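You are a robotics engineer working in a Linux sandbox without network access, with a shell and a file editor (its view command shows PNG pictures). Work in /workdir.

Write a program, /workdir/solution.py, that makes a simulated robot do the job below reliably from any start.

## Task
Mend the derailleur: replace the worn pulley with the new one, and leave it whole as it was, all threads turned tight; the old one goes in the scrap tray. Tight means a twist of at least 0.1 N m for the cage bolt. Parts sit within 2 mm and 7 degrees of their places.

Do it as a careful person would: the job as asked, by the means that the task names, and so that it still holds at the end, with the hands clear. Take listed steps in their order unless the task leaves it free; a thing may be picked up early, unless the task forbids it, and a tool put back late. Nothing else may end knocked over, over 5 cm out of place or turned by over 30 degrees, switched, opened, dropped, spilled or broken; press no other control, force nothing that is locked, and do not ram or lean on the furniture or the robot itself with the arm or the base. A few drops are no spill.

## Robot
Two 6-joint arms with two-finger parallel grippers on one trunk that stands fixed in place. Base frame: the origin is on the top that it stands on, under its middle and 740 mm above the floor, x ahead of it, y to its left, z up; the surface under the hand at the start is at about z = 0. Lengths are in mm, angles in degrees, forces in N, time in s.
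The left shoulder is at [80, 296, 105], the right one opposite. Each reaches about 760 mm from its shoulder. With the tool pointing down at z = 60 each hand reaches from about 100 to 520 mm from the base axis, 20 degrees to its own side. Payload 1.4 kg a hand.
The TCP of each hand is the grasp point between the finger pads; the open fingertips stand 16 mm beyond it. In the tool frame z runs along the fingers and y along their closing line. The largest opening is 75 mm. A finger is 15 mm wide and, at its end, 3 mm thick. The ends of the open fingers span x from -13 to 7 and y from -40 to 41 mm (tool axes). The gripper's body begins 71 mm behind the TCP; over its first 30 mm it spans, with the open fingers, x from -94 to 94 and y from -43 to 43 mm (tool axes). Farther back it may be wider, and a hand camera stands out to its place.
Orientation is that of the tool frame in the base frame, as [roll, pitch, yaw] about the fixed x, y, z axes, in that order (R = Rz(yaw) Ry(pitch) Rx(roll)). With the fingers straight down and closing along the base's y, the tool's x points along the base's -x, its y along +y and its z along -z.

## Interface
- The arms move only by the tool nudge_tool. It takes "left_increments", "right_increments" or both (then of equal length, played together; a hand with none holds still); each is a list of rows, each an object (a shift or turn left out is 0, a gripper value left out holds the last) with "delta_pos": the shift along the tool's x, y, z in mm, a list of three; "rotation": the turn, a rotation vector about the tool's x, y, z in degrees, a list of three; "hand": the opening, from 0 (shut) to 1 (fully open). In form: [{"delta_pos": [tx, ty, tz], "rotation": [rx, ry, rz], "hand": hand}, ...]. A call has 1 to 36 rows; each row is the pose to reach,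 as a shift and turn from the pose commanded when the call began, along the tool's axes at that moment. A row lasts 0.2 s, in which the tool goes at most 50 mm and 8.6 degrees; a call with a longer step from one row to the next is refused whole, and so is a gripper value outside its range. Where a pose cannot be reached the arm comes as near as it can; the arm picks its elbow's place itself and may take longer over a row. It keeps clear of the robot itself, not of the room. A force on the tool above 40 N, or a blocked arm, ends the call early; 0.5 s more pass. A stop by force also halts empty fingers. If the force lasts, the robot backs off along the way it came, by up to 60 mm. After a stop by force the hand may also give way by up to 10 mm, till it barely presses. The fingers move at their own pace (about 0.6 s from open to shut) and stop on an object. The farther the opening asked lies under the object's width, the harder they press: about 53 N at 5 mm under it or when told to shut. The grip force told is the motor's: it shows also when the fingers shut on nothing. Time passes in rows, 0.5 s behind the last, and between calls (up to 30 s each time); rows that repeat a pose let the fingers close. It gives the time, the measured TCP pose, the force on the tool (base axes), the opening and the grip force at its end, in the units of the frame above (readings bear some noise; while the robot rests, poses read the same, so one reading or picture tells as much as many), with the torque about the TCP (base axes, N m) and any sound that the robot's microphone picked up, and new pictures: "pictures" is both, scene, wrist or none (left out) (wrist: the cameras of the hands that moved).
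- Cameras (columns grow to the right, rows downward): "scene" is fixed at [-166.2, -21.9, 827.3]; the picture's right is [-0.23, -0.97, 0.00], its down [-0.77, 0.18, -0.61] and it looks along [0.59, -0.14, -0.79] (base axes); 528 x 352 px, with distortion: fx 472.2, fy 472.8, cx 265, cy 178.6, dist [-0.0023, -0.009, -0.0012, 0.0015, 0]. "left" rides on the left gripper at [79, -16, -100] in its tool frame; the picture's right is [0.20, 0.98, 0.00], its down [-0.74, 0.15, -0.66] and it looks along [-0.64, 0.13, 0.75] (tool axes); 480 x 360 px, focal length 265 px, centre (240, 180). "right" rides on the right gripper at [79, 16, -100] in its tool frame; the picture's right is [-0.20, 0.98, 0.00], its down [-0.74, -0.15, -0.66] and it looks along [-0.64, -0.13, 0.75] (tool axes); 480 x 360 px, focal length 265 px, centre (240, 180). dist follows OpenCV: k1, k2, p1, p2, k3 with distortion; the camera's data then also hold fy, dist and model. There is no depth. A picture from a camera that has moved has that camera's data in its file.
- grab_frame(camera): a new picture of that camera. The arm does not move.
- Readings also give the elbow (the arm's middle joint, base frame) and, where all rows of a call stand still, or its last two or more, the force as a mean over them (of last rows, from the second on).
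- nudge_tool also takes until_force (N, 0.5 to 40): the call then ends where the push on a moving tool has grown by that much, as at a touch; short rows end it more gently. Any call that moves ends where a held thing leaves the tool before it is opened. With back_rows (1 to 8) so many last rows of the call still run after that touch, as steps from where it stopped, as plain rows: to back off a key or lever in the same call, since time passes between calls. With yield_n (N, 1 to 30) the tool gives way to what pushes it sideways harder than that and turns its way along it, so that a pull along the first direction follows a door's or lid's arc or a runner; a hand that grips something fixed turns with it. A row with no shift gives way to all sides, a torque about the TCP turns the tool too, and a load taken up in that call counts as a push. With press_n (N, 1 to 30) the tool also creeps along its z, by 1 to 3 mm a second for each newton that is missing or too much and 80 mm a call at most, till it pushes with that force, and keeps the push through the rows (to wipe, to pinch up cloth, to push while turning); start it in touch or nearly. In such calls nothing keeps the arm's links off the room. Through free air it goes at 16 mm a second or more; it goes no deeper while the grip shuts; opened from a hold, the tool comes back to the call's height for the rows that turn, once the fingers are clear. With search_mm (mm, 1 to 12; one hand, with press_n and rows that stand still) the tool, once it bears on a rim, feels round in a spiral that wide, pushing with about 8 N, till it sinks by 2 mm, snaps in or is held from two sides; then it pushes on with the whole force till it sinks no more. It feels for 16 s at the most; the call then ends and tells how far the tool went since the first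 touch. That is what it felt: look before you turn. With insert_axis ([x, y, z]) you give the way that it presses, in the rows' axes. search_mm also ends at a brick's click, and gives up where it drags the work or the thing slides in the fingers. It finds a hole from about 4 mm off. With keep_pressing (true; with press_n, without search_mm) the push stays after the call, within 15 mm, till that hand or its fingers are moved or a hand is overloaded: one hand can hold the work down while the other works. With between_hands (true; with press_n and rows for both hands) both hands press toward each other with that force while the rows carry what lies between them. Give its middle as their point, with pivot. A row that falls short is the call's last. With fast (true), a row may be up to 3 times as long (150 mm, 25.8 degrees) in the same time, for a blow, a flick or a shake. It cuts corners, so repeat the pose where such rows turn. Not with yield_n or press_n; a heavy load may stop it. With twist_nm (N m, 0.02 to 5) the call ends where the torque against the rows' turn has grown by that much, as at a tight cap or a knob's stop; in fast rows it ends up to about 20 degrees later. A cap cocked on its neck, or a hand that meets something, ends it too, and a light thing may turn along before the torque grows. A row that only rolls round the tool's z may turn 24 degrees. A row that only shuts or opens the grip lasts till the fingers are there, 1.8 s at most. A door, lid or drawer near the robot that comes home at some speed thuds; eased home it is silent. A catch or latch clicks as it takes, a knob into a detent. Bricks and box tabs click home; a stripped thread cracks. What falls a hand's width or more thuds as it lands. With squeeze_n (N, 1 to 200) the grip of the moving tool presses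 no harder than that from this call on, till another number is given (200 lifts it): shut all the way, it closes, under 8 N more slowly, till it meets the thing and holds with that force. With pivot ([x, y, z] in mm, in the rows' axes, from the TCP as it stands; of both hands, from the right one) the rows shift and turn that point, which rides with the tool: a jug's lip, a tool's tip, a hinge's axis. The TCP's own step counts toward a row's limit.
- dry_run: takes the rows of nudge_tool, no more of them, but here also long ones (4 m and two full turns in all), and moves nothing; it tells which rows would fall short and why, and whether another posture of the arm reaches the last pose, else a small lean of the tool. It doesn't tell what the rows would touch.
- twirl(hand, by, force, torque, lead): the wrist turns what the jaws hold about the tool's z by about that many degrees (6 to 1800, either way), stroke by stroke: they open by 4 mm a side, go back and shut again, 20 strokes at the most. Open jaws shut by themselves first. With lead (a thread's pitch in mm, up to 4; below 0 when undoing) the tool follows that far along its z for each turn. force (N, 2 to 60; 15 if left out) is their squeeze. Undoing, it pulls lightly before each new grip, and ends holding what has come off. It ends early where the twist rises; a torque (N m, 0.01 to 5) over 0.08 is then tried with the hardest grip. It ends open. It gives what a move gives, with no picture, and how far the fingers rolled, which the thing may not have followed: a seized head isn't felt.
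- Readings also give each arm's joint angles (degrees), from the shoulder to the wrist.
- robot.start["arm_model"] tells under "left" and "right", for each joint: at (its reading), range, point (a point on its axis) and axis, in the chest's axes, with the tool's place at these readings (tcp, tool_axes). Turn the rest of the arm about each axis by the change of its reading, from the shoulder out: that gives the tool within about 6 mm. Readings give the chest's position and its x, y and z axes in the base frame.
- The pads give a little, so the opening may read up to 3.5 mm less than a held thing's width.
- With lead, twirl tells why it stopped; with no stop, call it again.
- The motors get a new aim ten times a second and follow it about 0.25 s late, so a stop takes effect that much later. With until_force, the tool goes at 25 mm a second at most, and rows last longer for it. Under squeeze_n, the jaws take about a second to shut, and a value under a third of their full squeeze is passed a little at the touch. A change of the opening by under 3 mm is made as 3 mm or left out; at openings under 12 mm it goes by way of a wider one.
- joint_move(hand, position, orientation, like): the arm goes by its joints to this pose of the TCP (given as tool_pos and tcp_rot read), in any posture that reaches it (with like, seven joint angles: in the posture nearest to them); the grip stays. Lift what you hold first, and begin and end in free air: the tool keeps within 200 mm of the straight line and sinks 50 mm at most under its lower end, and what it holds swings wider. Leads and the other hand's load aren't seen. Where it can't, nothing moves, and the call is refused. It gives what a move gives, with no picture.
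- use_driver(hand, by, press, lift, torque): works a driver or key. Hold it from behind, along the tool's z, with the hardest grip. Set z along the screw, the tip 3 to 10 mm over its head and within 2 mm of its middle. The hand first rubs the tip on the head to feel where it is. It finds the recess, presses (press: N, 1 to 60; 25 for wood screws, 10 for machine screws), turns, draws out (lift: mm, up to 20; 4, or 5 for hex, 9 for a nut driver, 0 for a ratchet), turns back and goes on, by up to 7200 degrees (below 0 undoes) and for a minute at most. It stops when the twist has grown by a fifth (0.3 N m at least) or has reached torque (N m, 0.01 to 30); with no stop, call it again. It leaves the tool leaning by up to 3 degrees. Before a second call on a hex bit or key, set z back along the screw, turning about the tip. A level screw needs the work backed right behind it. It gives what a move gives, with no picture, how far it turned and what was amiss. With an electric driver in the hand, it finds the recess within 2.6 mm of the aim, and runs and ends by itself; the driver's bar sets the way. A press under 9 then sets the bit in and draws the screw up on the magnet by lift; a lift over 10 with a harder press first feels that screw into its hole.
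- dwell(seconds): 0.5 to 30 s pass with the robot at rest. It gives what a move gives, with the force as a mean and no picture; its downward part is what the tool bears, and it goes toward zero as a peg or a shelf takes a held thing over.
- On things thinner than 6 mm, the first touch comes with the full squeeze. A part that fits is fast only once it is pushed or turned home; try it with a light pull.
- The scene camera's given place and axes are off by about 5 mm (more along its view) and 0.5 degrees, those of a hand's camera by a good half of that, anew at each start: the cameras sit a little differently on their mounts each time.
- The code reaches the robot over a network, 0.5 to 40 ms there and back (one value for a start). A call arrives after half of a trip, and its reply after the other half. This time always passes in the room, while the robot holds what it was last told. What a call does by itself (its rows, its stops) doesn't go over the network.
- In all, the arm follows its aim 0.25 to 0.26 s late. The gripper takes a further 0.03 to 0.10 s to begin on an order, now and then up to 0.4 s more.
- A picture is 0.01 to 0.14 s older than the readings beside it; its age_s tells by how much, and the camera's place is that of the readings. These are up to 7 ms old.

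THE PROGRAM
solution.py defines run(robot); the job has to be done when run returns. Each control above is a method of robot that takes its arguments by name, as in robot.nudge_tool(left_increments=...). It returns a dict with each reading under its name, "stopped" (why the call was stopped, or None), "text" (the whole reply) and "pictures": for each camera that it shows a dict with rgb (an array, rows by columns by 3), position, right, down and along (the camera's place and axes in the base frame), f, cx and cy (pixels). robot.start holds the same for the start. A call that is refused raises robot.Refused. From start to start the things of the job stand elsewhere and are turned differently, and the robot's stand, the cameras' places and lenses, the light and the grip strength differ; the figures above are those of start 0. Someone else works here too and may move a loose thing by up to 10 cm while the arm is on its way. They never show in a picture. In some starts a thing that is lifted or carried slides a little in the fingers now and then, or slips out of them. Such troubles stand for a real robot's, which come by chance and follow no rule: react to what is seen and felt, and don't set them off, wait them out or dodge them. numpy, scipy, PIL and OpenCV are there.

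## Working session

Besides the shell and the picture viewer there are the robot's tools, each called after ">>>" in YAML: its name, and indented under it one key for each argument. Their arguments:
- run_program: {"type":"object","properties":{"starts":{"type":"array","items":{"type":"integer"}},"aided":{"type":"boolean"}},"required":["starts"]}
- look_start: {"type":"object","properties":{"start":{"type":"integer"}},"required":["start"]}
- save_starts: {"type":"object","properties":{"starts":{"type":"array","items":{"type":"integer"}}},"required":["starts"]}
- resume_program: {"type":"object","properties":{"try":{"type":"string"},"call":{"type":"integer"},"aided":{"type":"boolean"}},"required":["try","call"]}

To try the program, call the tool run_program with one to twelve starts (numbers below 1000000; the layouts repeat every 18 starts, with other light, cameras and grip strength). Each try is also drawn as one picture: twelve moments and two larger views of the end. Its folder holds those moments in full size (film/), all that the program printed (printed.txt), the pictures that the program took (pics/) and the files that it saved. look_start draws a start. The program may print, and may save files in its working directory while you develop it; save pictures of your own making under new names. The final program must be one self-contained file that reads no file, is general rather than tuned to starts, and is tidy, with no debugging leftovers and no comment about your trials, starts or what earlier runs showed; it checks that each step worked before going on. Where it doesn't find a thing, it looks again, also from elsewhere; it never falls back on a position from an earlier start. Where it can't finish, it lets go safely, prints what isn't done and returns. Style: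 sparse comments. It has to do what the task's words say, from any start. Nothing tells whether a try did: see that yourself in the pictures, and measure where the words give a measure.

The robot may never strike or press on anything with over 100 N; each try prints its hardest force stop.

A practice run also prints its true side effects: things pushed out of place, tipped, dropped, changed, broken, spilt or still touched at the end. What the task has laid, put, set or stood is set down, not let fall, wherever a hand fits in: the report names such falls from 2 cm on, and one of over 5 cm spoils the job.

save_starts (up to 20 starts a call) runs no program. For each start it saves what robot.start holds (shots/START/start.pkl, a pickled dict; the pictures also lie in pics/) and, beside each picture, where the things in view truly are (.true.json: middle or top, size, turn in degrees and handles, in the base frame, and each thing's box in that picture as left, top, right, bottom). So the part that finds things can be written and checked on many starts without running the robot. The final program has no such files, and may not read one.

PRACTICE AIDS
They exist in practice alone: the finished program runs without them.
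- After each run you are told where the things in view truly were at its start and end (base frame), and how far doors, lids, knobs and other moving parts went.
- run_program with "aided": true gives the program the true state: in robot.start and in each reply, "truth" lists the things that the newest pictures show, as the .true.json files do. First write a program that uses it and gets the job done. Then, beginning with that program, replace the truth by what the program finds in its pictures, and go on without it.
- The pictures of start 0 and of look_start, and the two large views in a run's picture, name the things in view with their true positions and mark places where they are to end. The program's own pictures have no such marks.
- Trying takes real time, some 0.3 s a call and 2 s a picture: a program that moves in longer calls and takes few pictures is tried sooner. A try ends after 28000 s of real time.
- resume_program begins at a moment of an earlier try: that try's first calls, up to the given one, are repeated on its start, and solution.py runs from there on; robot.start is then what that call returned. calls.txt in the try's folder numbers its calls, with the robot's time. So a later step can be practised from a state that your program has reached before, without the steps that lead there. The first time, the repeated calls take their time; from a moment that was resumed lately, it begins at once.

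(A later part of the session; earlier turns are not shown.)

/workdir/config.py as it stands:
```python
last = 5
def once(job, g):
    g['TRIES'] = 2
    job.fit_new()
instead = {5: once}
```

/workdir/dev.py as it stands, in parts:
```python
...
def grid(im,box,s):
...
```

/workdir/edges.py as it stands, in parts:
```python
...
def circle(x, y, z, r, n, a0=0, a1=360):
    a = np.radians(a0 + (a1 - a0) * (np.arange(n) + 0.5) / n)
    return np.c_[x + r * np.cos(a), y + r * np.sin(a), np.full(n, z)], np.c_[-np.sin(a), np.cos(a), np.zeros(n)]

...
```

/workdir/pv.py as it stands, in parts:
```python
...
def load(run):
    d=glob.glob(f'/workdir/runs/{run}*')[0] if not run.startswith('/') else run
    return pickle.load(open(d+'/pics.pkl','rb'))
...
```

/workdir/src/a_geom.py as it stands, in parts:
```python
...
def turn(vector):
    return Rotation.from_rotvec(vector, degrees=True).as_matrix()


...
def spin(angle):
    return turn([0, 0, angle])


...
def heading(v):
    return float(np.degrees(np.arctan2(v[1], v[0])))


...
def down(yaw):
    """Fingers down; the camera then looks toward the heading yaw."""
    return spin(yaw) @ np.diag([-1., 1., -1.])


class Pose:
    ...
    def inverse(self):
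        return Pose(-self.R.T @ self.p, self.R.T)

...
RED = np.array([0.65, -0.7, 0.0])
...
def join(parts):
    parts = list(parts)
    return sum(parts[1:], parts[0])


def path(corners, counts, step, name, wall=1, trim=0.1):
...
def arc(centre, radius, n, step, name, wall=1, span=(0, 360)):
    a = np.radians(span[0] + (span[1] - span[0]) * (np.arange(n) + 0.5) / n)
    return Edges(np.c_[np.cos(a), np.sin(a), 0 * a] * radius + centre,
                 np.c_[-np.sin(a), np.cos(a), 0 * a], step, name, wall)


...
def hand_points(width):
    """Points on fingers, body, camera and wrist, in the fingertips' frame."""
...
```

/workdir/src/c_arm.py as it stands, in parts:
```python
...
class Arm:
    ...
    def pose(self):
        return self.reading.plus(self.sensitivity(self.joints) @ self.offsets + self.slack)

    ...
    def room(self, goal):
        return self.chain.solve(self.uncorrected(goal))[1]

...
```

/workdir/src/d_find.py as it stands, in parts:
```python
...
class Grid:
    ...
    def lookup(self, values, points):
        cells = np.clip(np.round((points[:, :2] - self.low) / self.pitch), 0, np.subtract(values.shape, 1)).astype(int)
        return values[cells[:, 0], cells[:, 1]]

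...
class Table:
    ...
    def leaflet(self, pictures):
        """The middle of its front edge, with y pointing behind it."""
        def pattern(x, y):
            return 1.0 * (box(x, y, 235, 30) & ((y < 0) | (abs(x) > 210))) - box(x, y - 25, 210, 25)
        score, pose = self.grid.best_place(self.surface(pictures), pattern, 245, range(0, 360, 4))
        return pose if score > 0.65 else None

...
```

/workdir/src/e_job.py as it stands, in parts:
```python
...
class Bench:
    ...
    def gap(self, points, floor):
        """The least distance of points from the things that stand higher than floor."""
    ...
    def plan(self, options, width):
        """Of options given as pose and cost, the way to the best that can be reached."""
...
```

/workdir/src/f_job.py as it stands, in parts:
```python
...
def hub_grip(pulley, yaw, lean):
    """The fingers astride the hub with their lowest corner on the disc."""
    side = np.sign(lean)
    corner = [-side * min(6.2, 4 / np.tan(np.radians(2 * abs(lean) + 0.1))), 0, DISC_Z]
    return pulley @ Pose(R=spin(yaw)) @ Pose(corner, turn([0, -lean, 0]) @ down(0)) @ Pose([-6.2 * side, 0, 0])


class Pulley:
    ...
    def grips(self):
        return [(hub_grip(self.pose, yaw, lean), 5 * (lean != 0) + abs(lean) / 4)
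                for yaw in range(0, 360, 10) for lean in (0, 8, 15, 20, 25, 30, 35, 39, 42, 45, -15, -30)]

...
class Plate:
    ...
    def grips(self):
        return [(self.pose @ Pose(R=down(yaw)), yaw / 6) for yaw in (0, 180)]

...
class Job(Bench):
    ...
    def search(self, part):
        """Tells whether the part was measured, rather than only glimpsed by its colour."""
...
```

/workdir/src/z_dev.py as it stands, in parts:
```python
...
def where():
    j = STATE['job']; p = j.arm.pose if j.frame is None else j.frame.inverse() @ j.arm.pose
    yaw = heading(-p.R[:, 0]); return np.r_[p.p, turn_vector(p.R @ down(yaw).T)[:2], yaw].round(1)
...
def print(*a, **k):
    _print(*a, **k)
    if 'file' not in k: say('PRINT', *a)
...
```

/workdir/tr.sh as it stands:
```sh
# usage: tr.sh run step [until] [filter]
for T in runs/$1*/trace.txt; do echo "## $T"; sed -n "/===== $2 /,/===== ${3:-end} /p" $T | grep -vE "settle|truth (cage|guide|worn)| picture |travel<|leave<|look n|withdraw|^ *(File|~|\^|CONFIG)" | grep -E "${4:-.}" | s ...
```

```bash
cd /workdir && cp old/final_075.py solution.py; sh tr.sh 080_start950771 5 | cut -c1-210 | head -190
```

```text
## runs/080_start950771/trace.txt
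===== 5 fitting the new pulley after call 361 383
 plan [233.6 139.6 15.1] axis [-21. -20.4] yaw 44.2
 spots [234.3 140.3 12. ]
 spots [185.6 92.8 70. ] [182.8 95.7 70. ] [180. 98.6 70. ]
 fit_part n 51 1.0 new [240.6 145.5 -0.5] axis [0.2 0.1] yaw 41.0
 plan [243.7 147.4 9.7] axis [-29.4 -17.2] yaw 31.0
367 448s move<take<fit_new<once 5 [221.6 134. 48.2 18.2 -30.2 31. ] F [-4.4, 0.6, -0.8] w 59.9 g 0.0 
 fit_part n 0 0.0 new None
PRINT Setback: the new pulley isn't where it was.
370 450s fingers<get_clear 3 [221.6 134.6 47.6 18.4 -30. 31. ] F [-0.6, -0.2, -0.9] w 59.9 g 0.1 
 plan [243.7 147.4 9.7] axis [-29.4 -17.2] yaw 31.0
 spots
 spots
 fit_part new None
 spots [143.6 130.2 12. ] [140.8 133. 12. ] [138. 135.9 12. ]
 spots [103.3 79.8 70. ] [100.6 82.7 70. ] [97.8 85.5 70. ]
 fit_part n 14 0.78 new None
 spots [135.3 138.8 12. ] [138.1 141.5 12. ]
 spots [95.1 94. 70. ] [92.3 96.9 70. ] [97.9 96.8 70. ]
 fit_part n 24 0.48 new None
 spots [138.1 141.5 12. ]
 spots [106.2 82.6 70. ] [103.4 85.4 70. ] [109.1 85.4 70. ]
 fit_part n 22 0.44 new None
 spots [135.3 144.4 12. ]
 spots [83.8 99.8 70. ] [81. 102.7 70. ] [86.7 102.6 70. ]
 fit_part n 24 0.48 new None
 spots
 spots
 fit_part new None
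 spots [135.3 138.8 12. ]
 spots [100.3 65.7 70. ] [97.5 68.5 70. ] [103.2 68.5 70. ]
 fit_part n 22 0.48 new None
 spots [132.5 141.6 12. ]
 spots [83.6 82.9 70. ] [80.8 85.7 70. ] [78. 88.6 70. ]
 fit_part n 23 0.46 new None
 spots [135.3 138.8 12. ]
 spots [86.2 68.7 70. ] [83.4 71.6 70. ] [80.6 74.4 70. ]
 fit_part n 23 0.55 new None
 spots
 spots
 fit_part new None
 spots
 spots
 fit_part new None
 spots [135.3 138.8 12. ]
 spots [72. 60.4 70. ] [69.2 63.3 70. ] [74.8 63.2 70. ]
 fit_part new None
 spots
 spots
 fit_part new None
 spots [132.5 141.6 12. ]
 spots [55.4 88.9 70. ] [52.6 91.8 70. ] [58.2 91.7 70. ]
 fit_part new None
 spots
 spots
 fit_part new None
 spots [126.8 141.7 12. ]
 spots [77.6 54.7 70. ] [74.8 57.5 70. ] [72. 60.4 70. ]
 fit_part new None
 spots [121.2 141.8 12. ] [118.4 144.6 12. ] [124. 144.6 12. ]
 spots [41.1 75. 70. ] [38.3 77.8 70. ] [35.5 80.7 70. ]
 fit_part new None
 spots [135.3 138.8 12. ]
 plan [136.2 139.2 14.1] axis [-18.2 -8.1] yaw 24.2
 spots [138.2 147.2 12. ]
 spots [84.1 122.5 70. ] [89.8 122.4 70. ] [87. 125.3 70. ]
 fit_part n 51 1.0 new [142.5 149.3 -1.1] axis [0.1 -0.1] yaw 50.0
 plan [142.5 151.5 8.2] axis [0. -25.] yaw 90.0
414 511s move<take<fit_new<once 5 [140.3 130.1 48.8 24.8 0.3 89.8] F [1.3, -0.3, 0.1] w 59.6 g 0.1 
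 fit_part n 51 1.0 new [140.2 149.7 0.4] axis [-0.1 -0.2] yaw 50.1
417 513s move<take<fit_new<once 3 [141.3 153.9 22.7 25.5 -0.1 90.3] F [2.6, 0.5, 0.7] w 35.6 g 0.1 
 fit_part n 45 1.0 new [140.8 149.2 1.7] axis [-0.1 -0.2] yaw 50.0
422 516s move<take<fit_new<once 1 [140.3 151.5 15.3 25.3 -0.3 90.1] F [2.9, -1.2, 0.4] w 35.6 g 0.0 
 fit_part n 44 0.98 new [141.2 149. 0.8] axis [-0. -0.2] yaw 50.0
428 521s move<grip_and_lift<take<fit_new<once 5 [141.4 151.2 11.1 25.5 -0. 90. ] F [1.2, 0.0, 1.0] w 35.6 g 0.1 
429 521s shift<grip_and_lift<take<fit_new<once 1 [141.6 150.6 11. 25.4 -0. 90. ] F [-2.3, -0.3, -0.7] w 35.6 g 0.0 
430 523s fingers<grip_and_lift<take<fit_new<once 3 [141.4 150.9 11.2 25.5 0.2 90. ] F [-0.4, 0.1, -0.6] w 22.4 g 33.5 
431 526s shift<grip_and_lift<take<fit_new<once 12 [141.3 150.8 31.9 25.3 0.3 89.9] F [-0.8, 0.9, 0.1] w 22.4 g 33.5 
 fit_part n 44 1.0 new in hand [7.5 -0. 8.1] axis [-25.2 -0.3] -137.2
 fit_part n 44 1.0 new in hand [7.4 -0.1 8.2] axis [-25.3 -0.2] -137.2
 free_spot n 115 0.99 [58.8 -75.2 -0. ] axis [0. 0.] yaw 44.2
 plan [61.4 -73.2 10.5] axis [-20.4 -14.3] yaw 36.0
439 538s move<set_down<lay_aside<fit_new<once 7 [45.2 -85.3 50.1 14.3 -20.6 35.7] F [0.5, -0.4, -0.2] w 22.4 g 33.3 
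440 539s move<set_down<lay_aside<fit_new<once 5 [60.8 -73.5 21.2 14.5 -20.8 36.1] F [-0.8, 0.3, 0.2] w 22.4 g 33.7 
441 541s move<set_down<lay_aside<fit_new<once 9 [61.4 -73.2 9.8 14.7 -20.9 36.1] F [-2.1, 1.1, 4.6] w 22.4 g 33.4 
442 543s fingers<release<set_down<lay_aside<fit_new<once 3 [61. -73.2 10.3 14.7 -20.8 36.2] F [0.5, 0.3, 0.1] w 36.4 g 0.1 
443 545s shift<set_down<lay_aside<fit_new<once 5 [59.8 -74.4 17.9 14.4 -20.3 36.1] F [-0.1, 0.5, 0.0] w 36.4 g 0.1 
 plan [58.8 -75.1 6. ] axis [0. 0.] yaw 16.0
 spots [53.2 -75.1 12. ]
 spots [33.3 -83.3 70. ] [30.5 -80.5 70. ] [27.7 -77.6 70. ]
 fit_part n 56 1.0 new [54.6 -75.9 3.9] axis [0.4 1.4] yaw 62.1
 plan [54.6 -75.9 10.5] axis [0. 0.] yaw 12.1
451 554s move<take<fit_new<once 5 [55.8 -75.3 56.7 0.1 0. 12.1] F [0.1, -0.6, 1.1] w 60.5 g 0.0 
 fit_part n 51 1.0 new [56.1 -74.9 -0.3] axis [0.3 0.3] yaw 62.3
456 558s move<take<fit_new<once 3 [57.1 -76.6 17.1 -0.3 0.7 12. ] F [-1.1, 0.4, 0.1] w 36.4 g 0.1 
 fit_part n 44 1.0 new [56.4 -74.4 -0.4] axis [0.2 0.1] yaw 62.4
460 560s move<take<fit_new<once 1 [56.1 -73.7 12. -0.1 0.1 12.4] F [-1.1, 0.5, 0.5] w 36.4 g 0.1 
 fit_part n 43 1.0 new [57.1 -74.8 -0.4] axis [0.2 0.1] yaw 62.3
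466 564s move<grip_and_lift<take<fit_new<once 5 [57.3 -74.5 7. 0.1 0.1 12.2] F [1.6, 0.4, 4.0] w 36.4 g 0.0 
467 565s shift<grip_and_lift<take<fit_new<once 1 [57.1 -74.5 7.3 0.1 0.1 12.2] F [0.4, -0.1, 2.5] w 36.4 g 0.1 
468 567s fingers<grip_and_lift<take<fit_new<once 3 [56.9 -74.3 7.2 0.1 0.1 12.3] F [1.1, -0.3, 2.8] w 21.0 g 34.2 
469 570s shift<grip_and_lift<take<fit_new<once 12 [55. -76.3 21.4 -0.4 0.8 12.1] F [-0.7, -0.2, 0.5] w 21.0 g 34.0 
 fit_part n 38 1.0 new in hand [-0.7 -0. 7.5] axis [-0.2 -0.3] 134.2
 fit_part n 38 1.0 new in hand [-0.9 -0.1 7.8] axis [-0.1 -0.2] 134.2
476 576s move<servo<put_on<fit_new<once 1 [69.1 -2.4 83.5 -0.6 0.2 50.2] F [2.7, -0.5, 3.3] w 21.0 g 33.4 
 fit_part n 38 1.0 new in hand [-0.9 -0. 7.7] axis [-0. -0.1] 134.1
484 581s move<servo<put_on<fit_new<once 1 [71. -1.2 86.5 -0.3 -0.2 50.1] F [-1.1, 1.3, -0.5] w 21.0 g 33.5 
 fit_part n 38 1.0 new in hand [-1. -0. 7.8] axis [-0. -0.1] 133.5
490 584s move<put_on<fit_new<once 7 [71.6 -0.2 85.1 -0.1 -0.2 50.3] F [2.1, 0.3, 0.9] w 0.0 g 40.6 stopped in row 1 (right hand): the held thing left the tool; the comman
PRINT Setback: the new pulley slipped out of the fingers.
491 586s fingers<get_clear 3 [71.8 -0.4 84.7 -0.1 -0.2 50.2] F [0.7, 0.0, 0.2] w 21.0 g 0.0 
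 plan [72.1 0.4 84.2] axis [0.2 0. ] yaw 96.0
 spots [82.9 32. 12. ]
 spots [74. 1. 70.]
 fit_part n 51 1.0 new [72.4 2. 60.6] axis [0.2 0.4] yaw 44.8
 plan [72.4 2. 67.3] axis [0. 0.] yaw 44.8
497 595s move<take<fit_new<once 5 [70.4 0.2 112.4 3.1 -2.7 44.6] F [-0.7, 0.9, 0.4] w 59.9 g 0.1 
 fit_part n 51 1.0 new [74.1 0.1 61. ] axis [0.2 0.4] yaw 44.5
499 596s move<take<fit_new<once 3 [74. -0.9 80. -0.1 -0.1 44.5] F [-1.9, 0.4, -0.5] w 36.1 g 0.0 
 fit_part n 46 1.0 new [72.9 0.3 61.7] axis [0.4 0.3] yaw 44.6
504 599s move<take<fit_new<once 1 [73.4 -0.5 73.6 -0.4 0.4 44.5] F [0.7, 0.0, 1.2] w 36.1 g 0.0 
 fit_part n 42 1.0 new [73.1 -0.1 61.9] axis [0.5 0.4] yaw 44.6
512 605s move<grip_and_lift<take<fit_new<once 4 [73.3 1.2 69.3 -0.1 0.2 44.6] F [-0.6, -0.2, 3.4] w 36.1 g 0.1 
513 605s shift<grip_and_lift<take<fit_new<once 1 [73.4 0.6 69.6 -0.1 0.2 44.6] F [-1.2, 0.0, 0.2] w 36.1 g 0.0 
514 607s fingers<grip_and_lift<take<fit_new<once 3 [73.5 1. 69.6 -0. 0.1 44.6] F [0.2, -0.6, 0.9] w 22.4 g 33.8 
515 610s shift<grip_and_lift<take<fit_new<once 12 [73.8 0.5 88.2 -0.2 0.2 44.6] F [0.3, -0.5, -0.8] w 22.4 g 33.5 
 fit_part n 41 1.0 new in hand [1. -0.1 8. ] axis [-0.3 -0. ] 179.9
 fit_part n 41 1.0 new in hand [0.9 -0.2 8.1] axis [-0.4 0.1] 180.0
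521 614s move<servo<put_on<fit_new<once 1 [70.8 0.1 87.1 -0.2 0.1 50.5] F [2.9, 0.1, 0.1] w 22.4 g 34.1 
 fit_part n 41 1.0 new in hand [0.9 -0.2 8.1] axis [-0.4 0.1] -180.0
527 617s move<servo<put_on<fit_new<once 1 [71.5 1.5 88.2 0.1 -0.1 50.5] F [0.5, 0.5, -0.1] w 22.4 g 33.5 
 fit_part n 41 1.0 new in hand [1. -0.2 8. ] axis [-0.4 0. ] -180.0
538 626s move<put_on<fit_new<once 9 [72.7 0.5 74.6 0.4 -0.3 50.3] F [1.9, 0.0, 1.0] w 22.4 g 33.6 
539 628s move<put_on<fit_new<once 7 [73. 0.7 69.2 0.7 -0.5 50.2] F [-2.9, -0.3, 0.6] w 22.4 g 33.5 
540 629s fingers<release<put_on<fit_new<once 3 [73. 0.8 69. 0.6 -0.5 50.3] F [-0.3, -0.3, 1.2] w 36.4 g 0.0 
541 631s shift<put_on<fit_new<once 5 [73.3 0.6 88.6 0.2 -0.1 50.2] F [-3.2, -0.3, -1.2] w 36.4 g 0.2 
542 632s fingers<fit_new<once 3 [73.1 1. 88.6 0. -0.4 50.3] F [-1.3, -0.6, -0.1] w 60.5 g 0.0 
 fit_part n 53 1.0 new [72.4 -0.1 61.1] axis [0.4 0.4] yaw 50.4
PRINT ran through
===== end 545 567
```

```bash
cd /workdir && cat > tmp/feas.py <<'E'
import sys, pickle, types, numpy as np, time
np.set_printoptions(suppress=True, precision=1, linewidth=200)
def module():
    m = types.ModuleType('sol'); sys.modules['sol'] = m
    exec(compile(''.join(open('/workdir/src/'+p).read() for p in ('a_geom.py','b_vision.py','c_arm.py','d_find.py','e_job.py','f_job.py')), 'sol', 'exec'), m.__dict__)
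    return m
m = module(); globals().update({k: v for k, v in m.__dict__.items() if not k.startswith('__')})
def state(run): return pickle.load(open(f'/workdir/runs/{run}/step5.pkl', 'rb'))[3]
if __name__ == '__main__':
    job = state('080_start950771'); job.on_post = None
    print('frame', job.frame.p, heading(job.frame.R[:,0]), 'foot', job.arm.chain.foot, 'leaflet', job.leaflet.p, heading(job.leaflet.R[:,0]), 'new', job.new.pose.p, job.columns)
    true = Pose([377,-238,0], spin(-45)); fix = job.frame @ true.inverse()
    job.new.pose = Pose(fix([690,-213,0]))
    print(job.new.pose.p, 'in leaflet', job.leaflet.inverse()(job.new.pose.p))
    hand = hand_points(36); rows = []
    for yaw in range(0, 360, 10):
        for lean in (0, 8, 15, 20, 25, 30, 35, 39, 42, 45, -15, -30):
            g = hub_grip(job.new.pose, yaw, lean); room = job.arm.room(g)
            if room > -10:
                ground = np.where(cv2.erode(np.uint8(job.bare), np.ones((7, 7))), 0, 36); body = g(hand[hand[:,2] < -60])
                print(yaw, lean, 'room', round(room,1), 'gap', round(job.gap(g(hand), 20),1), 'over', round((body[:,2]-job.table.grid.lookup(ground, body)).min()-5,1))
E
python3 tmp/feas.py
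```

```text
frame [ 374.3 -237.2    0. ] -44.22980236609671 foot [  60.  -300.1    0. ] leaflet [484.  -48.1   0. ] -51.999999999999986 new [ 636.  -300.1    5.3] [(157, array([ 668. , -452.1]), array([ 668. , -452.1]), 22)]
[ 686.9 -208.     0. ] in leaflet [250.9  61.5   0. ]
0 42 room 5.0 gap -29.8 over 14.5
0 45 room 14.9 gap -31.0 over 10.3
10 39 room -9.0 gap -23.1 over 16.8
10 42 room 6.5 gap -22.4 over 14.5
10 45 room 16.1 gap -22.6 over 10.3
20 42 room 4.0 gap -19.0 over 14.5
20 45 room 14.1 gap -17.8 over 10.3
30 42 room -3.6 gap -13.4 over 14.5
30 45 room 8.5 gap -13.9 over 10.3
40 45 room -3.7 gap -11.9 over 10.3
340 45 room 0.5 gap -37.9 over -25.7
350 42 room -0.9 gap -30.5 over -18.2
350 45 room 10.4 gap -32.0 over -25.7
```

```bash
cd /workdir && nproc && cat > tmp/feas2.py <<'E'
import sys; sys.path.insert(0, '/workdir/tmp')
from feas import *
import glob, re
from multiprocessing import Pool
latest = {}
for f in sorted(glob.glob('/workdir/runs/*/step5.pkl')):
    run = f.split('/')[-2]
    if int(run[:3]) >= 39: latest[int(re.search(r'start(\d+)', run)[1]) % 18] = run
def one(k):
    job = state(latest[k]); job.on_post = None; c = job.new.pose.p.copy(); out = []
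    for r in (0, 60, 100):
        for a in range(0, 360, 20) if r else [0]:
            p = c + spin(a) @ [r, 0, 0]; p[2] = 0
            rim = p + arc([0,0,5], 26, 12, RED, 'r').points
            inside = job.leaflet and (abs(job.leaflet.inverse()(p)[0]) < 236 and job.leaflet.inverse()(p)[1] > -26)
            if inside: out.append((r, a, 'L')); continue
            job.new.pose = Pose(p); way = job.plan(job.new.grips(), 36)
            out.append((r, a, '.' if way else ('R' if max(job.arm.room(hub_grip(job.new.pose, heading(p-job.arm.chain.foot), l)) for l in (0,30,45)) < 2 else 'X')))
    return k, c, np.linalg.norm(c[:2]-job.arm.chain.foot[:2]), job.leaflet and job.leaflet.inverse()(c), out
if __name__ == '__main__':
    print(sorted(latest))
    with Pool(4) as pool:
        for k, c, d, l, out in pool.imap(one, sorted(latest)):
            print(k, latest[k], c[:2], round(d), l, *[''.join(s for r2, a, s in out if r2 == r) for r in (0, 60, 100)], flush=True)
E
OMP_NUM_THREADS=1 timeout 560 python3 tmp/feas2.py
```

```text
2
[0, 1, 2, 3, 4, 5, 6, 7, 8, 9, 10, 11, 12, 13, 14, 15, 16, 17]
0 057_start54 [ 463.7 -216.2] 413 [  -1.7 -109.8    5.3] . ......XXXX........ .LLL...XXXX.......
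1 052_start1 [ 356.  -283.9] 296 [  26.1 -286.2    5.3] . ..XX.X............ ...XXX............
2 058_start2 [ 420.1 -312. ] 360 [  60.3 -178.1    5.3] . .................. .......XX.........
3 059_start3 [ 483.8 -467.8] 456 [ 308.5 -261.3    5.3] . .................. ..................
4 058_start4 [ 616.2 -420. ] 569 [ 283.5 -232.1    5.3] . X...........XXXXXX RX..........XXXXXR
5 052_start5 [ 484.1 -219.9] 431 [ 108.  -169.1    5.3] . .................. .......XXX........
6 059_start6 [ 268. -368.] 219 [ -25.9 -347.5    5.3] . .................. ...X..............
7 039_start25 [ 388.  -304.1] 328 [  69.1 -281.4    5.3] . ......X........... .....XX...........
8 059_start8 [ 288.  -320.1] 229 [ 112.3 -305.7    5.3] . .................. ..XXX.............
9 052_start9 [ 472.1 -316.1] 412 [ 200.4 -148.1    5.3] . .................. ..................
10 044_start64 [ 512. -440.] 473 [ 368.7 -105.4    5.3] . XX...............X XXX.............XX
11 080_start950771 [ 636.  -300.1] 576 [292.2 -35.4   5.3] . .....X............ RRRXLLL.........RR
12 059_start12 [ 640.  -263.9] 581 [258.9 -78.1   5.3] . .................. X..LLL..........XX
13 043_start49 [ 544.  -316.2] 484 [189.6 -82.2   5.3] . .LL............... .LLLL.............
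14 043_start50 [ 284.1 -323.9] 225 [-116.6 -356.7    5.3] . .................. ..XXX.............
15 059_start15 [ 612.  -372.3] 557 [ 308.9 -121.5    5.3] . XXX.............XX RRX.............RR
16 058_start16 [ 556.  -172.1] 512 [ 34.5 -63.3   5.3] . LLLLL............. LLLLLL...........L
17 058_start17 [ 407.9 -256. ] 351 [ 113.8 -123.6    5.3] . .....XXXXXX....... ..L....XXX........
```

```bash
cd /workdir && for f in runs/0[3-7]*/printed.txt; do s=$(grep -v "holds a twist\|ran through" $f | sort | uniq -c | cut -c5-110 | tr '\n' '|'); [ -n "$s" ] && echo "$(echo $f | cut -d/ -f2): $s"; done | cut -c1-260; ls -d runs/0[3-7]* | wc -l
```

```text
030_start10:   1 FAILED in undoing the first cage bolt call 58 Trouble('the part is not seen in the fingers')|
030_start12:   1 FAILED in undoing the first cage bolt call 141 Trouble("the new pulley couldn't be picked up")|
030_start15:   1 FAILED in finding the parts call 22 Trouble("the derailleur wasn't found")|
030_start4:   1 FAILED in undoing the first cage bolt call 262 Trouble("the new pulley couldn't be picked up")|
031_start0:   2 |  1                      ^^^^^^^^^^^^^^^^^^^^^^|  1                  ^^^^^^^^^^^^^^^^^^^^^|  1          ~~~~~^^^^^^^^^^^^^^^^^^^^^^^^^^^^^^^^^^^|  1          ~~~~~~~~~~~^^^^^^^^^^^^^^|  1     except (Trouble, self.arm.robot.Refused) as trouble
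031_start10:   2 |  1                      ^^^^^^^^^^^^^^^^^^^^^^|  1                  ^^^^^^^^^^^^^^^^^^^^^|  1          ~~~~~^^^^^^^^^^^^^^^^^^^^^^^^^^^^^^^^^^^|  1          ~~~~~~~~~~~^^^^^^^^^^^^^^|  1     except (Trouble, self.arm.robot.Refused) as troubl
031_start12:   2 |  1                      ^^^^^^^^^^^^^^^^^^^^^^|  1                  ^^^^^^^^^^^^^^^^^^^^^|  1          ~~~~~^^^^^^^^^^^^^^^^^^^^^^^^^^^^^^^^^^^|  1          ~~~~~~~~~~~^^^^^^^^^^^^^^|  1     except (Trouble, self.arm.robot.Refused) as troubl
031_start15:   2 |  1                      ^^^^^^^^^^^^^^^^^^^^^^|  1                  ^^^^^^^^^^^^^^^^^^^^^|  1          ~~~~~^^^^^^^^^^^^^^^^^^^^^^^^^^^^^^^^^^^|  1          ~~~~~~~~~~~^^^^^^^^^^^^^^|  1     except (Trouble, self.arm.robot.Refused) as troubl
031_start2:   2 |  1                      ^^^^^^^^^^^^^^^^^^^^^^|  1                  ^^^^^^^^^^^^^^^^^^^^^|  1          ~~~~~^^^^^^^^^^^^^^^^^^^^^^^^^^^^^^^^^^^|  1          ~~~~~~~~~~~^^^^^^^^^^^^^^|  1     except (Trouble, self.arm.robot.Refused) as trouble
031_start4:   2 |  1                      ^^^^^^^^^^^^^^^^^^^^^^|  1                  ^^^^^^^^^^^^^^^^^^^^^|  1          ~~~~~^^^^^^^^^^^^^^^^^^^^^^^^^^^^^^^^^^^|  1          ~~~~~~~~~~~^^^^^^^^^^^^^^|  1     except (Trouble, self.arm.robot.Refused) as trouble
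033_start10:   1 Setback: the worn pulley is not seen in the tray.|
033_start12:   1 FAILED in putting the cage plate back call 628 Trouble('gave up')|  1 Setback: the cage plate is not seen on its seat.|  1 Setback: the cage plate wasn't found.|  5 Setback: the hand can't get at the cage plate.|  1 Setback: the worn pulley is
033_start15:   2 Not certain: a cage bolt was only felt to hold 0.02 N m.|  1 Setback: the new pulley isn't where it was.|  2 Setback: the new pulley wasn't gripped well.|
033_start2:   1 FAILED in fitting the new pulley call 642 Trouble('gave up')|  7 Setback: the new pulley didn't go home.|  1 Setback: the new pulley slipped out of the fingers.|
034_start10:   1 FAILED in putting the cage plate back call 365 TypeError("can't multiply sequence by non-int of type '|
034_start11:   1 FAILED in putting the cage plate back call 391 TypeError("can't multiply sequence by non-int of type '|
034_start12:   1 FAILED in putting the cage plate back call 352 TypeError("can't multiply sequence by non-int of type '|
034_start15:   1 FAILED in putting the cage plate back call 414 TypeError("can't multiply sequence by non-int of type '|
034_start16:   1 FAILED in putting the cage plate back call 365 TypeError("can't multiply sequence by non-int of type '|
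034_start2:   1 FAILED in putting the cage plate back call 315 TypeError("can't multiply sequence by non-int of type '|
035_start2:   1 FAILED in finding the parts call 259 Trouble('gave up')|  4 Setback: the derailleur wasn't found.|  3 Setback: the fingers can't be made out in the hand's camera.|
036_start2:   1 A [10.   9.9  9.8  9.8  9.9] 22.0|  1 A [10.1 10.1 10.   7.3] 22.2|  1 A [10.3 10.4 10.5  9. ] 22.4|  1 A [12.4 12.9 13.  12.8 13. ] 22.2|  1 A [9.7 9.6 9.5 6.5] 22.0|  1 A [9.9 6.2] 22.2|  1 B [6.6] 22.4|  1 B [6.7] 22.2|  1 B [9.6 9.5 9.6 9.7
037_start2:   1 E [10.1  5.8] 20.8|  1 E [10.7  7.2] 20.8|  1 E [7.4] 22.2|  1 E [9.7 5.6] 22.0|  1 E [9.7 6.3] 21.8|  1 E [9.8 5.7] 22.4|  1 F [10.2] [67.0]|  1 F [10.2] [76.0]|  1 F [10.5] [67.0]|  1 F [9.7] [67.0]|  1 F [9.9] [67.0]|  1 G [10.  6.] 20.8|  1
038_start2:   1 A [0.9 0.6] 4.0 [(81.0, 1)]|  1 A [1.9 0.5] 4.0 [(81.0, 1)]|  1 A [2.3 0.1] 4.0 [(80.0, 0)]|  1 A [2.7 0.5] 4.0 [(81.0, 1)]|  1 A [3.  0.5] 4.0 [(81.0, 1)]|  1 B [1.5 1.2 1.  1.3] 4.0 [(81.0, 2)]|  1 B [2.6 0.6] 4.0 [(81.0, 1)]|  1 B [2.7 1.7 1
039_start20:   1 Setback: the new pulley slipped out of the fingers.|
039_start28:   1 Not certain: a cage bolt was only felt to hold 0.00 N m.|
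039_start29:   1 Setback: the new pulley isn't where it was.|
039_start30:   1 Setback: the new pulley wasn't gripped well.|
039_start33:   1 Not certain: a cage bolt was only felt to hold 0.00 N m.|  5 Setback: a cage bolt won't run down.|  2 Setback: the new pulley isn't where it was.|
039_start34:   1 Not certain: a cage bolt was only felt to hold 0.00 N m.|
040_start2:   1     4 plate [ 0.1 -3.5  4. ] [ 1.4 -5.7  5. ] 2 [ 1.5 -5.7  5. ] 0|  1     4 plate [ 1.5 -3.5  3. ] [ 0.7 -2.1  7. ] 0 [ 0.8 -2.1  7. ] 0|  1     4 plate [ 2.9 -0.7  3. ] [6.4 2.1 7. ] 35 [ 7.2 -1.4  6. ] 33|  1     4 plate [ 3.6 -1.4  3. ] [ 5
041_start33:   1 cycle 0 True [(79.0, 0), (79.0, 0)]|  1 cycle 1 True [(79.0, 0), (79.0, 0)]|  1 cycle 2 True [(79.0, 0), (79.0, 0)]|  1 cycle 3 True [(79.0, 0), (79.0, 0)]|  1 cycle 4 True [(79.0, 0), (79.0, 0)]|  1 cycle 5 True [(79.0, 0), (79.0, 0)]|
042_start34:   1 cycle 0 True [(79.0, 0), (79.0, 0)]|  1 cycle 1 True [(79.0, 0), (79.0, 0)]|  1 cycle 2 True [(79.0, 0), (79.0, 0)]|  1 cycle 3 True [(79.0, 0), (79.0, 0)]|  1 cycle 4 True [(79.0, 0), (79.0, 0)]|  1 cycle 5 True [(79.0, 0), (79.0, 0)]|
043_start46:   1 Setback: the worn pulley slipped out of the fingers.|
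044_start55:   1 Setback: the new pulley isn't where it was.|
044_start64:   2 Setback: the new pulley slipped out of the fingers.|
044_start69:   1 FAILED in putting the cage plate back call 764 Trouble('gave up')|  1 Setback: a cage bolt doesn't stand in its bore.|  2 Setback: the cage plate didn't go home.|  4 Setback: the cage plate wasn't found.|
045_start69:   1 cycle after drop True [(80.0, 0, -45.0), (79.0, 0, -122.0), (79.0, 0, -85.0)]|  1 cycle dropped 0 [(7.0, 0, -16.0), (7.0, 0, -93.0), (6.0, 40, -47.0)]|  1 cycle from hand True [(80.0, 0, -45.0), (79.0, 0, -125.0), (79.0, 0, -85.0)]|  1 cycle p
050_start54:   1 after [-40.0, -4.0]|  1 after [7.0, -45.0]|  1 back -50.6:0.07 -50.4:0.05 -49.8:0.08 -49.4:0.04 -48.7:0.03 -48.0:0.02 -47.3:-0.01 -46.9:0.01 -46.4:-0|  1 back [-40.0, -45.0]|  1 before [-37.0, -45.0]|  1 before [-40.0, -45.0]|  1 ccw -18.0:-0.
051_start54:   1 after [-118.0, -125.0]|  1 after [-137.0, -125.0]|  1 before [-137.0, -125.0]|  1 before [-137.0, -171.0]|  1 ccw -17.4:0.09 -15.8:0.09 -14.1:0.12 -12.7:0.12 -11.0:0.11 -9.7:0.14 -8.2:0.11 -7.2:0.08 -5.6:0.04 -4.|  1 ccw -30.5:-0.13 -29.3:-0.1
052_start0:   1 DROP at [ 49.4 -93.6  88.7  -0.3   0.3  15.2] phase 3|  1 Setback: the cage plate was let fall.|
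052_start1:   1 DROP at [ 69.1 -79.8 119.6   0.1  -0.3  17.9] phase 3|  1 Setback: the cage plate was let fall.|
052_start13:   1 DROP at [ 38.5 -38.3 117.3   0.    0.1   6.3] phase 3|  1 FAILED in taking the cage plate off call 345 Trouble('gave up')|  1 Setback: the cage plate was let fall.|  6 Setback: the hand can't get at the cage plate.|
052_start5:   1 DROP at [ 36.  -90.5  76.5  -0.5   0.4  15.3] phase 6|  1 Setback: the cage plate was let fall.|  1 Setback: the new pulley isn't where it was.|
052_start7:   1 DROP at [ 40.8 -23.7 115.3   0.2  -0.    4.3] phase 3|  1 FAILED in taking the cage plate off call 326 Trouble('gave up')|  1 Setback: the cage plate was let fall.|  6 Setback: the hand can't get at the cage plate.|
052_start9:   1 DROP at [ 10.2 136.3 115.9  -0.4   0.5  47.6] phase 6|  1 Setback: the cage plate was let fall.|
053_start54:   1 0 gripped [-85.0] 171 -14 peak 0.007 after [91.0] 0.93|  1 1 gripped [96.0] 171 -14 peak 0.027 after [-89.0] 0.57|  1 2 gripped [-85.0] 171 -14 peak 0.01 after [91.0] 0.18|  1 3 gripped [94.0] 171 -14 peak 0.017 after [-89.0] -0.1|  1 4 grippe
054_start54:   1 0 gripped [-85.0] 171 -14 peak 0.023 after [91.0] 1.01|  1 1 gripped [97.0] 171 -14 peak 0.02 after [-89.0] 0.61|  1 10 gripped [-137.0, 177.0] 151 123 peak 0.18 after [176.0] -0.19|  1 11 gripped [176.0] 171 116 peak 0.182 after [175.0] -0.16
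055_start54:   1 FAILED in fitting the new pulley call 409 Trouble('gave up')|  7 Setback: the hand can't get at the new pulley.|  1 lay at (86, -6) 340 6.2|
056_start54:   1 FAILED in fitting the new pulley call 480 Trouble('gave up')|  7 Setback: the new pulley isn't where it was.|  1 lay at (62, -28) 300 -0.2|  1 lay at (86, -6) 340 6.2|
057_start54:   1 lay at (62, -28) 300 -0.2|  1 lay at (86, -6) 340 6.2|  1 lay at (88, 18) 50 11.6|
058_start11:   1 DROP new pulley [  69.8 -100.5  141.3]|  1 DROP new pulley [ 82.8 -54.1 118.4]|  1 DROP new pulley [72.5 -0.6 79. ]|  1 DROP worn pulley [-189.3   38.   122.5]|  1 FAILED in putting the cage plate back call 1602 Trouble('gave up')| 11 Setback:
058_start16:   1 DROP new pulley [  2.7  -1.6 126.6]|  1 DROP new pulley [ 71.9 138.9  78. ]|  1 DROP new pulley [71.3 -0.6 86. ]|  1 DROP worn pulley [ 32.5  17.1 111. ]|  1 DROP worn pulley [-144.8   32.6  121. ]|  3 Setback: new  fell.|  1 Setback: the new 
058_start17:   1 DROP new pulley [ 89.   80.4 122.3]|  1 DROP new pulley [108.6 108.9 101.9]|  1 DROP new pulley [71.8  0.5 78.5]|  1 DROP worn pulley [-120.5   60.1  121.6]|  1 DROP worn pulley [-76.4  60.9  10.1]|  3 Setback: new  fell.|  1 Setback: the new 
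058_start2:   1 DROP new pulley [71.  -0.6 74. ]|  1 DROP new pulley [71.4  0.3 91.5]|  1 DROP new pulley [72.  -0.5 70.8]|  1 DROP worn pulley [-22.6  74.3 115.5]|  1 DROP worn pulley [-25.7  65.1 116.6]|  2 Setback: new  fell.|  1 Setback: the new pulley is 
058_start4:   1 DROP new pulley [  89.7 -123.1  110.6]|  1 DROP new pulley [ 123.1 -105.6  123.1]|  1 DROP new pulley [71.6 -0.2 89.1]|  1 DROP worn pulley [70.7 -1.2 88.4]|  1 DROP worn pulley [71.  -0.3 88.6]|  3 Setback: new  fell.|  2 Setback: worn fell.|
058_start6:   1 DROP new pulley [72.5  1.  82.6]|  1 DROP worn pulley [-150.    54.6  122.7]|  1 DROP worn pulley [-201.7   40.3   19.6]|  1 Setback: new  fell.|  2 Setback: worn fell.|
059_start11:   1 DROP new pulley [ 45.3 -24.2 117. ]|  1 DROP new pulley [ 65.7 -95.5 141.1]|  1 DROP new pulley [72.2  0.8 86.2]|  1 DROP worn pulley [-163.    45.9   32.1]|  1 DROP worn pulley [-198.2   36.2  125.1]|  3 Setback: new  fell.|  1 Setback: the n
059_start12:   1 DROP new pulley [ 37.8 -75.2 131.8]|  1 DROP new pulley [ 55.2 -83.4 110.5]|  1 DROP new pulley [204.3 108.8 119.2]|  1 DROP worn pulley [-132.9   33.9  121. ]|  1 DROP worn pulley [-200.9   41.5   21.8]|  3 Setback: new  fell.|  1 Setback: th
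059_start15:   1 DROP new pulley [144.9  -0.6 107.6]|  1 DROP new pulley [71.1 -0.6 86.9]|  1 DROP new pulley [72.  -0.9 86.7]|  1 DROP worn pulley [-182.8   29.   111.3]|  1 DROP worn pulley [-202.2   20.3  124. ]|  3 Setback: new  fell.|  2 Setback: worn fel
059_start3:   1 DROP new pulley [ 118.1 -137.8  126. ]|  1 DROP new pulley [ 82.6 -26.7 107.5]|  1 DROP new pulley [71.6  2.  76.7]|  1 DROP worn pulley [-202.8   35.6   19.2]|  1 DROP worn pulley [-203.1   38.7  126.6]|  1 Setback: a cage bolt doesn't stand i
059_start6:   1 DROP new pulley [71.6  0.1 81.4]|  1 DROP worn pulley [-154.2   54.3  122.7]|  1 DROP worn pulley [-207.8   38.9   19. ]|  1 Setback: new  fell.|  2 Setback: the worn pulley isn't where it was.|  2 Setback: worn fell.|
059_start8:   1 DROP new pulley [70.3 -1.1 85.1]|  1 DROP new pulley [72.1 -0.6 84.2]|  1 DROP new pulley [72.2  1.7 87.4]|  1 DROP worn pulley [-202.6   35.7  124.5]|  1 DROP worn pulley [71.8 -0.6 83.4]|  3 Setback: new  fell.|  2 Setback: worn fell.|
061_start96:   1 Setback: the new pulley isn't where it was.|
062_start103:   1 Setback: the worn pulley is not seen in the tray.|
062_start105:   1 Setback: the cage plate slipped out of the fingers.|  2 Setback: the hand met something on its way.|
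063_start105:   1 taken|  1 {'name': 'cage bolt', 'centre': [376.0, -238.0, 79.0], 'size': [14.0, 14.0, 13.0], 'yaw': 52.0, 'tilt'|  1 {'name': 'cage bolt', 'centre': [420.0, -288.0, 84.0], 'size': [14.0, 14.0, 13.0], 'yaw': -112.0, 'til|  1 {'name': 'cage pla
064_start105:   1 {'name': 'cage bolt', 'centre': [376.0, -238.0, 79.0], 'size': [14.0, 14.0, 13.0], 'yaw': 55.0, 'tilt'|  1 {'name': 'cage bolt', 'centre': [427.0, -288.0, 79.0], 'size': [14.0, 14.0, 13.0], 'yaw': -119.0, 'til|  1 {'name': 'cage plate', 'cent
065_start105:   1 {'name': 'cage bolt', 'centre': [376.0, -238.0, 79.0], 'size': [14.0, 14.0, 13.0], 'yaw': 55.0, 'tilt'|  1 {'name': 'cage plate', 'centre': [401.0, -263.0, 86.0], 'size': [103.0, 31.0, 14.0], 'yaw': -45.0, 'ti|  1 {'right_tool_pos': [402.7, -
067_start105:   1 {'name': 'cage bolt', 'centre': [376.0, -238.0, 75.0], 'size': [14.0, 14.0, 13.0], 'yaw': 162.0, 'tilt|  1 {'name': 'cage bolt', 'centre': [427.0, -288.0, 75.0], 'size': [14.0, 14.0, 13.0], 'yaw': -45.0, 'tilt|  1 {'name': 'cage plate', 'cent
068_start105:   1 {'name': 'cage bolt', 'centre': [376.0, -238.0, 79.0], 'size': [14.0, 14.0, 13.0], 'yaw': -154.0, 'til|  1 {'name': 'cage bolt', 'centre': [427.0, -288.0, 75.0], 'size': [14.0, 14.0, 13.0], 'yaw': -45.0, 'tilt|  1 {'name': 'cage plate', 'cent
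069_start105:   1 {'name': 'cage bolt', 'centre': [376.0, -237.0, 79.0], 'size': [14.0, 14.0, 13.0], 'yaw': 79.0, 'tilt'|  1 {'name': 'cage bolt', 'centre': [427.0, -288.0, 75.0], 'size': [14.0, 14.0, 13.0], 'yaw': -45.0, 'tilt|  1 {'name': 'cage plate', 'cent
070_start105:   1 {'name': 'cage bolt', 'centre': [376.0, -238.0, 79.0], 'size': [14.0, 14.0, 13.0], 'yaw': 55.0, 'tilt'|  1 {'name': 'cage bolt', 'centre': [427.0, -288.0, 75.0], 'size': [14.0, 14.0, 13.0], 'yaw': -45.0, 'tilt|  1 {'name': 'cage plate', 'cent
071_start105:   1 {'name': 'cage bolt', 'centre': [376.0, -238.0, 79.0], 'size': [14.0, 14.0, 13.0], 'yaw': 65.0, 'tilt'|  1 {'name': 'cage bolt', 'centre': [427.0, -288.0, 75.0], 'size': [14.0, 14.0, 13.0], 'yaw': -45.0, 'tilt|  1 {'name': 'cage plate', 'cent
072_start105:   1 {'name': 'cage bolt', 'centre': [427.0, -288.0, 75.0], 'size': [14.0, 14.0, 13.0], 'yaw': -45.0, 'tilt|  1 {'name': 'cage plate', 'centre': [402.0, -263.0, 80.0], 'size': [103.0, 31.0, 14.0], 'yaw': -45.0, 'ti|  1 {'right_tool_pos': [363.6, -
073_start105:   1 {'name': 'cage bolt', 'centre': [376.0, -238.0, 79.0], 'size': [14.0, 14.0, 13.0], 'yaw': 55.0, 'tilt'|  1 {'name': 'cage bolt', 'centre': [427.0, -288.0, 75.0], 'size': [14.0, 14.0, 13.0], 'yaw': -45.0, 'tilt|  1 {'name': 'cage plate', 'cent
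074_start1:   1 Setback: the cage plate was still held by a bolt.|  1 case 0|
074_start11:   1 Setback: the cage plate was still held by a bolt.|  1 case 2|
074_start15:   1 Setback: the cage plate was still held by a bolt.|  1 case 2|
074_start2:   1 case 2|
074_start4:   1 case 0|
074_start7:   1 case 1|
075_start111:   1 Setback: the worn pulley is not seen in the tray.|
078_start950771:   1 Not done: fitting the new pulley, putting the cage plate back, running the second cage bolt in, runnin|  6 Setback: the hand can't get at the new pulley.|  1 Setback: the new pulley isn't where it was.|
079_start268455:   1 Setback: the new pulley is not seen home on its post.|
175
```

```bash
cd /workdir && python3 tmp/ends.py 078 079
```

```text
(no output)
```

View /workdir/tmp/m.png

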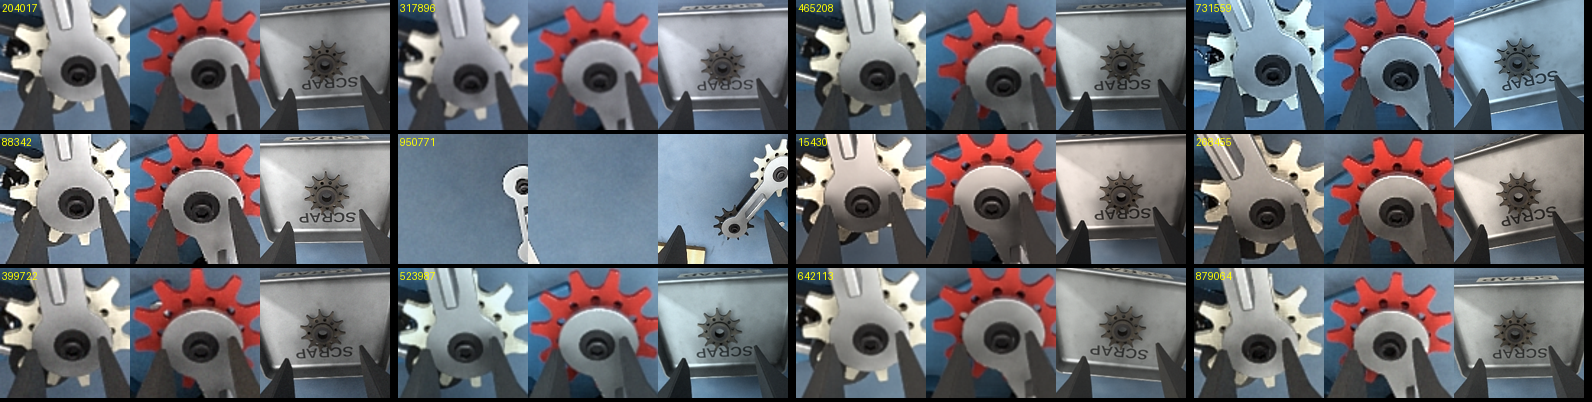

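```bash
cd /workdir && cat > tmp/feas3.py <<'E'
import sys; sys.path.insert(0, '/workdir/tmp')
from feas import *
job = state('080_start950771'); job.on_post = None
print(job.arm.chain.limits)
true = Pose([377,-238,0], spin(-45)); fix = job.frame @ true.inverse()
P = Pose(fix([690,-213,0]))
corners = np.array([[x, y, 0] for x in (-6.2, 6.2) for y in (-2.6, 2.6)])
def hook(P, yaw, lean, roll):
    R = spin(yaw) @ turn([0,-lean,0]) @ down(0) @ spin(roll)
    c = corners @ R.T; c = c[c[:,2] < c[:,2].min() + 0.1].mean(0)
    return Pose(P.p + [0,0,9] - c, R)
hand = hand_points(0)
for roll in (0, 30, -30, 60, -60, 90, -90):
    row = []
    for lean in (30, 40, 45, 50, 55, 60):
        g = hook(P, 0, lean, roll); low = g(hand[hand[:,2] < -60])[:,2].min()
        reach = max([r for r in range(400, 760, 5) if job.arm.room(hook(Pose(job.arm.chain.foot + [r,0,0]), 0, lean, roll)) > 3], default=0)
        row.append(f'{lean}: {reach} low {low:.0f}')
    print(roll, *row, sep=' | ')
rows = []
for yaw in range(-30, 80, 10):
    for lean in (30, 40, 45, 50, 55, 60):
        for roll in (0, 30, -30, 60, -60, 90, -90):
            g = hook(P, yaw, lean, roll); room = job.arm.room(g); low = g(hand[hand[:,2] < -60])[:,2].min()
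            if room > 2 and low > 8: rows.append((round(job.gap(g(hand), 20),1), yaw, lean, roll, round(room), round(low), round(job.gap(g(hand_points(36)), 20),1)))
for r in sorted(rows)[::-1][:25]: print(*r)
E
python3 tmp/feas3.py
```

```text
[[-148.  173.]
 [ -88.  118.]
 [   2.  175.]
 [ -88.   88.]
 [   2.  178.]
 [-118.  118.]]
0 | 30: 580 low 55 | 40: 625 low 30 | 45: 650 low 18 | 50: 670 low 5 | 55: 690 low -8 | 60: 705 low -20
30 | 30: 585 low 61 | 40: 630 low 39 | 45: 650 low 28 | 50: 675 low 16 | 55: 695 low 4 | 60: 710 low -8
-30 | 30: 585 low 54 | 40: 630 low 29 | 45: 650 low 16 | 50: 675 low 4 | 55: 690 low -9 | 60: 710 low -22
60 | 30: 600 low 57 | 40: 645 low 48 | 45: 665 low 42 | 50: 685 low 37 | 55: 705 low 29 | 60: 720 low 21
-60 | 30: 600 low 57 | 40: 645 low 45 | 45: 665 low 33 | 50: 685 low 22 | 55: 705 low 11 | 60: 720 low -1
90 | 30: 625 low 55 | 40: 670 low 46 | 45: 685 low 41 | 50: 705 low 34 | 55: 720 low 26 | 60: 735 low 18
-90 | 30: 625 low 55 | 40: 665 low 46 | 45: 685 low 41 | 50: 705 low 34 | 55: 720 low 26 | 60: 735 low 18
27.2 50 60 60 2 21 16.7
24.0 50 60 90 9 18 22.1
23.4 40 60 90 29 18 23.4
22.5 40 55 90 22 26 22.5
22.2 40 50 90 13 34 22.2
19.0 40 60 60 24 21 9.7
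18.8 40 55 60 15 29 9.5
15.5 30 50 90 28 34 13.9
15.3 30 55 90 35 26 13.8
15.0 30 60 90 41 18 13.8
14.3 30 45 90 19 41 14.1
11.8 30 55 60 29 29 4.1
11.3 30 50 60 19 37 5.0
11.3 30 40 90 6 46 11.3
11.1 30 60 60 36 21 3.3
9.2 40 50 30 4 16 -2.5
6.1 30 45 60 6 42 5.9
5.8 20 50 60 29 37 1.5
5.4 20 55 60 38 29 -0.4
4.9 20 50 90 38 34 5.2
4.2 20 55 90 40 26 4.9
3.9 20 60 60 44 21 -2.3
3.8 20 60 90 39 18 2.1
2.7 30 45 30 2 28 -10.4
2.1 30 50 30 18 16 -7.1
```

```bash
cd /workdir && cat > tmp/feas4.py <<'E'
import sys; sys.path.insert(0, '/workdir/tmp')
from feas2 import *
ims = []
def draw(k):
    job = state(latest[k]); job.on_post = None; c = job.new.pose.p.copy(); g = job.table.grid
    im = cv2.resize(np.dstack([np.uint8(job.bare)*150+60]*3), None, fx=4, fy=4, interpolation=cv2.INTER_NEAREST)
    def px(p): q = (np.array(p[:2]) - g.low) + 2; return int(q[1]), int(q[0])
    base = job.frame([[-49,16.9,0],[71.2,16.9,0],[71.2,102.2,0],[-49,102.2,0]])
    cv2.polylines(im, [np.array([px(p) for p in base])], True, (255,0,0))
    if job.leaflet: cv2.polylines(im, [np.array([px(p) for p in job.leaflet([[-210,0,0],[210,0,0],[210,265,0],[-210,265,0]])])], True, (0,255,255))
    for _, a, b, r in job.columns: cv2.circle(im, px(a), r, (0,128,255))
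    for r in (50, 75, 100):
        for a in range(0, 360, 20):
            p = c + spin(a) @ [r, 0, 0]; p[2] = 0; job.new.pose = Pose(p)
            cv2.circle(im, px(p), 4, (0,160,0) if job.plan(job.new.grips(), 36) else (0,0,255), -1)
    x, y = px(c); im = cv2.copyMakeBorder(im, 200,200,200,200, 0)[y+20:y+380, x+20:x+380][::-1, ::-1].copy()
    cv2.putText(im, str(k), (5,20), 0, .7, (255,0,255), 2); return im
if __name__ == '__main__':
    with Pool(2) as pool: ims = pool.map(draw, [0, 1, 4, 5, 10, 11, 12, 15, 17, 8, 2, 13])
    cv2.imwrite('/workdir/tmp/m.png', np.vstack([np.hstack(ims[i:i+4]) for i in (0, 4, 8)]))
E
OMP_NUM_THREADS=1 timeout 560 python3 tmp/feas4.py
```

```text
(no output)
```

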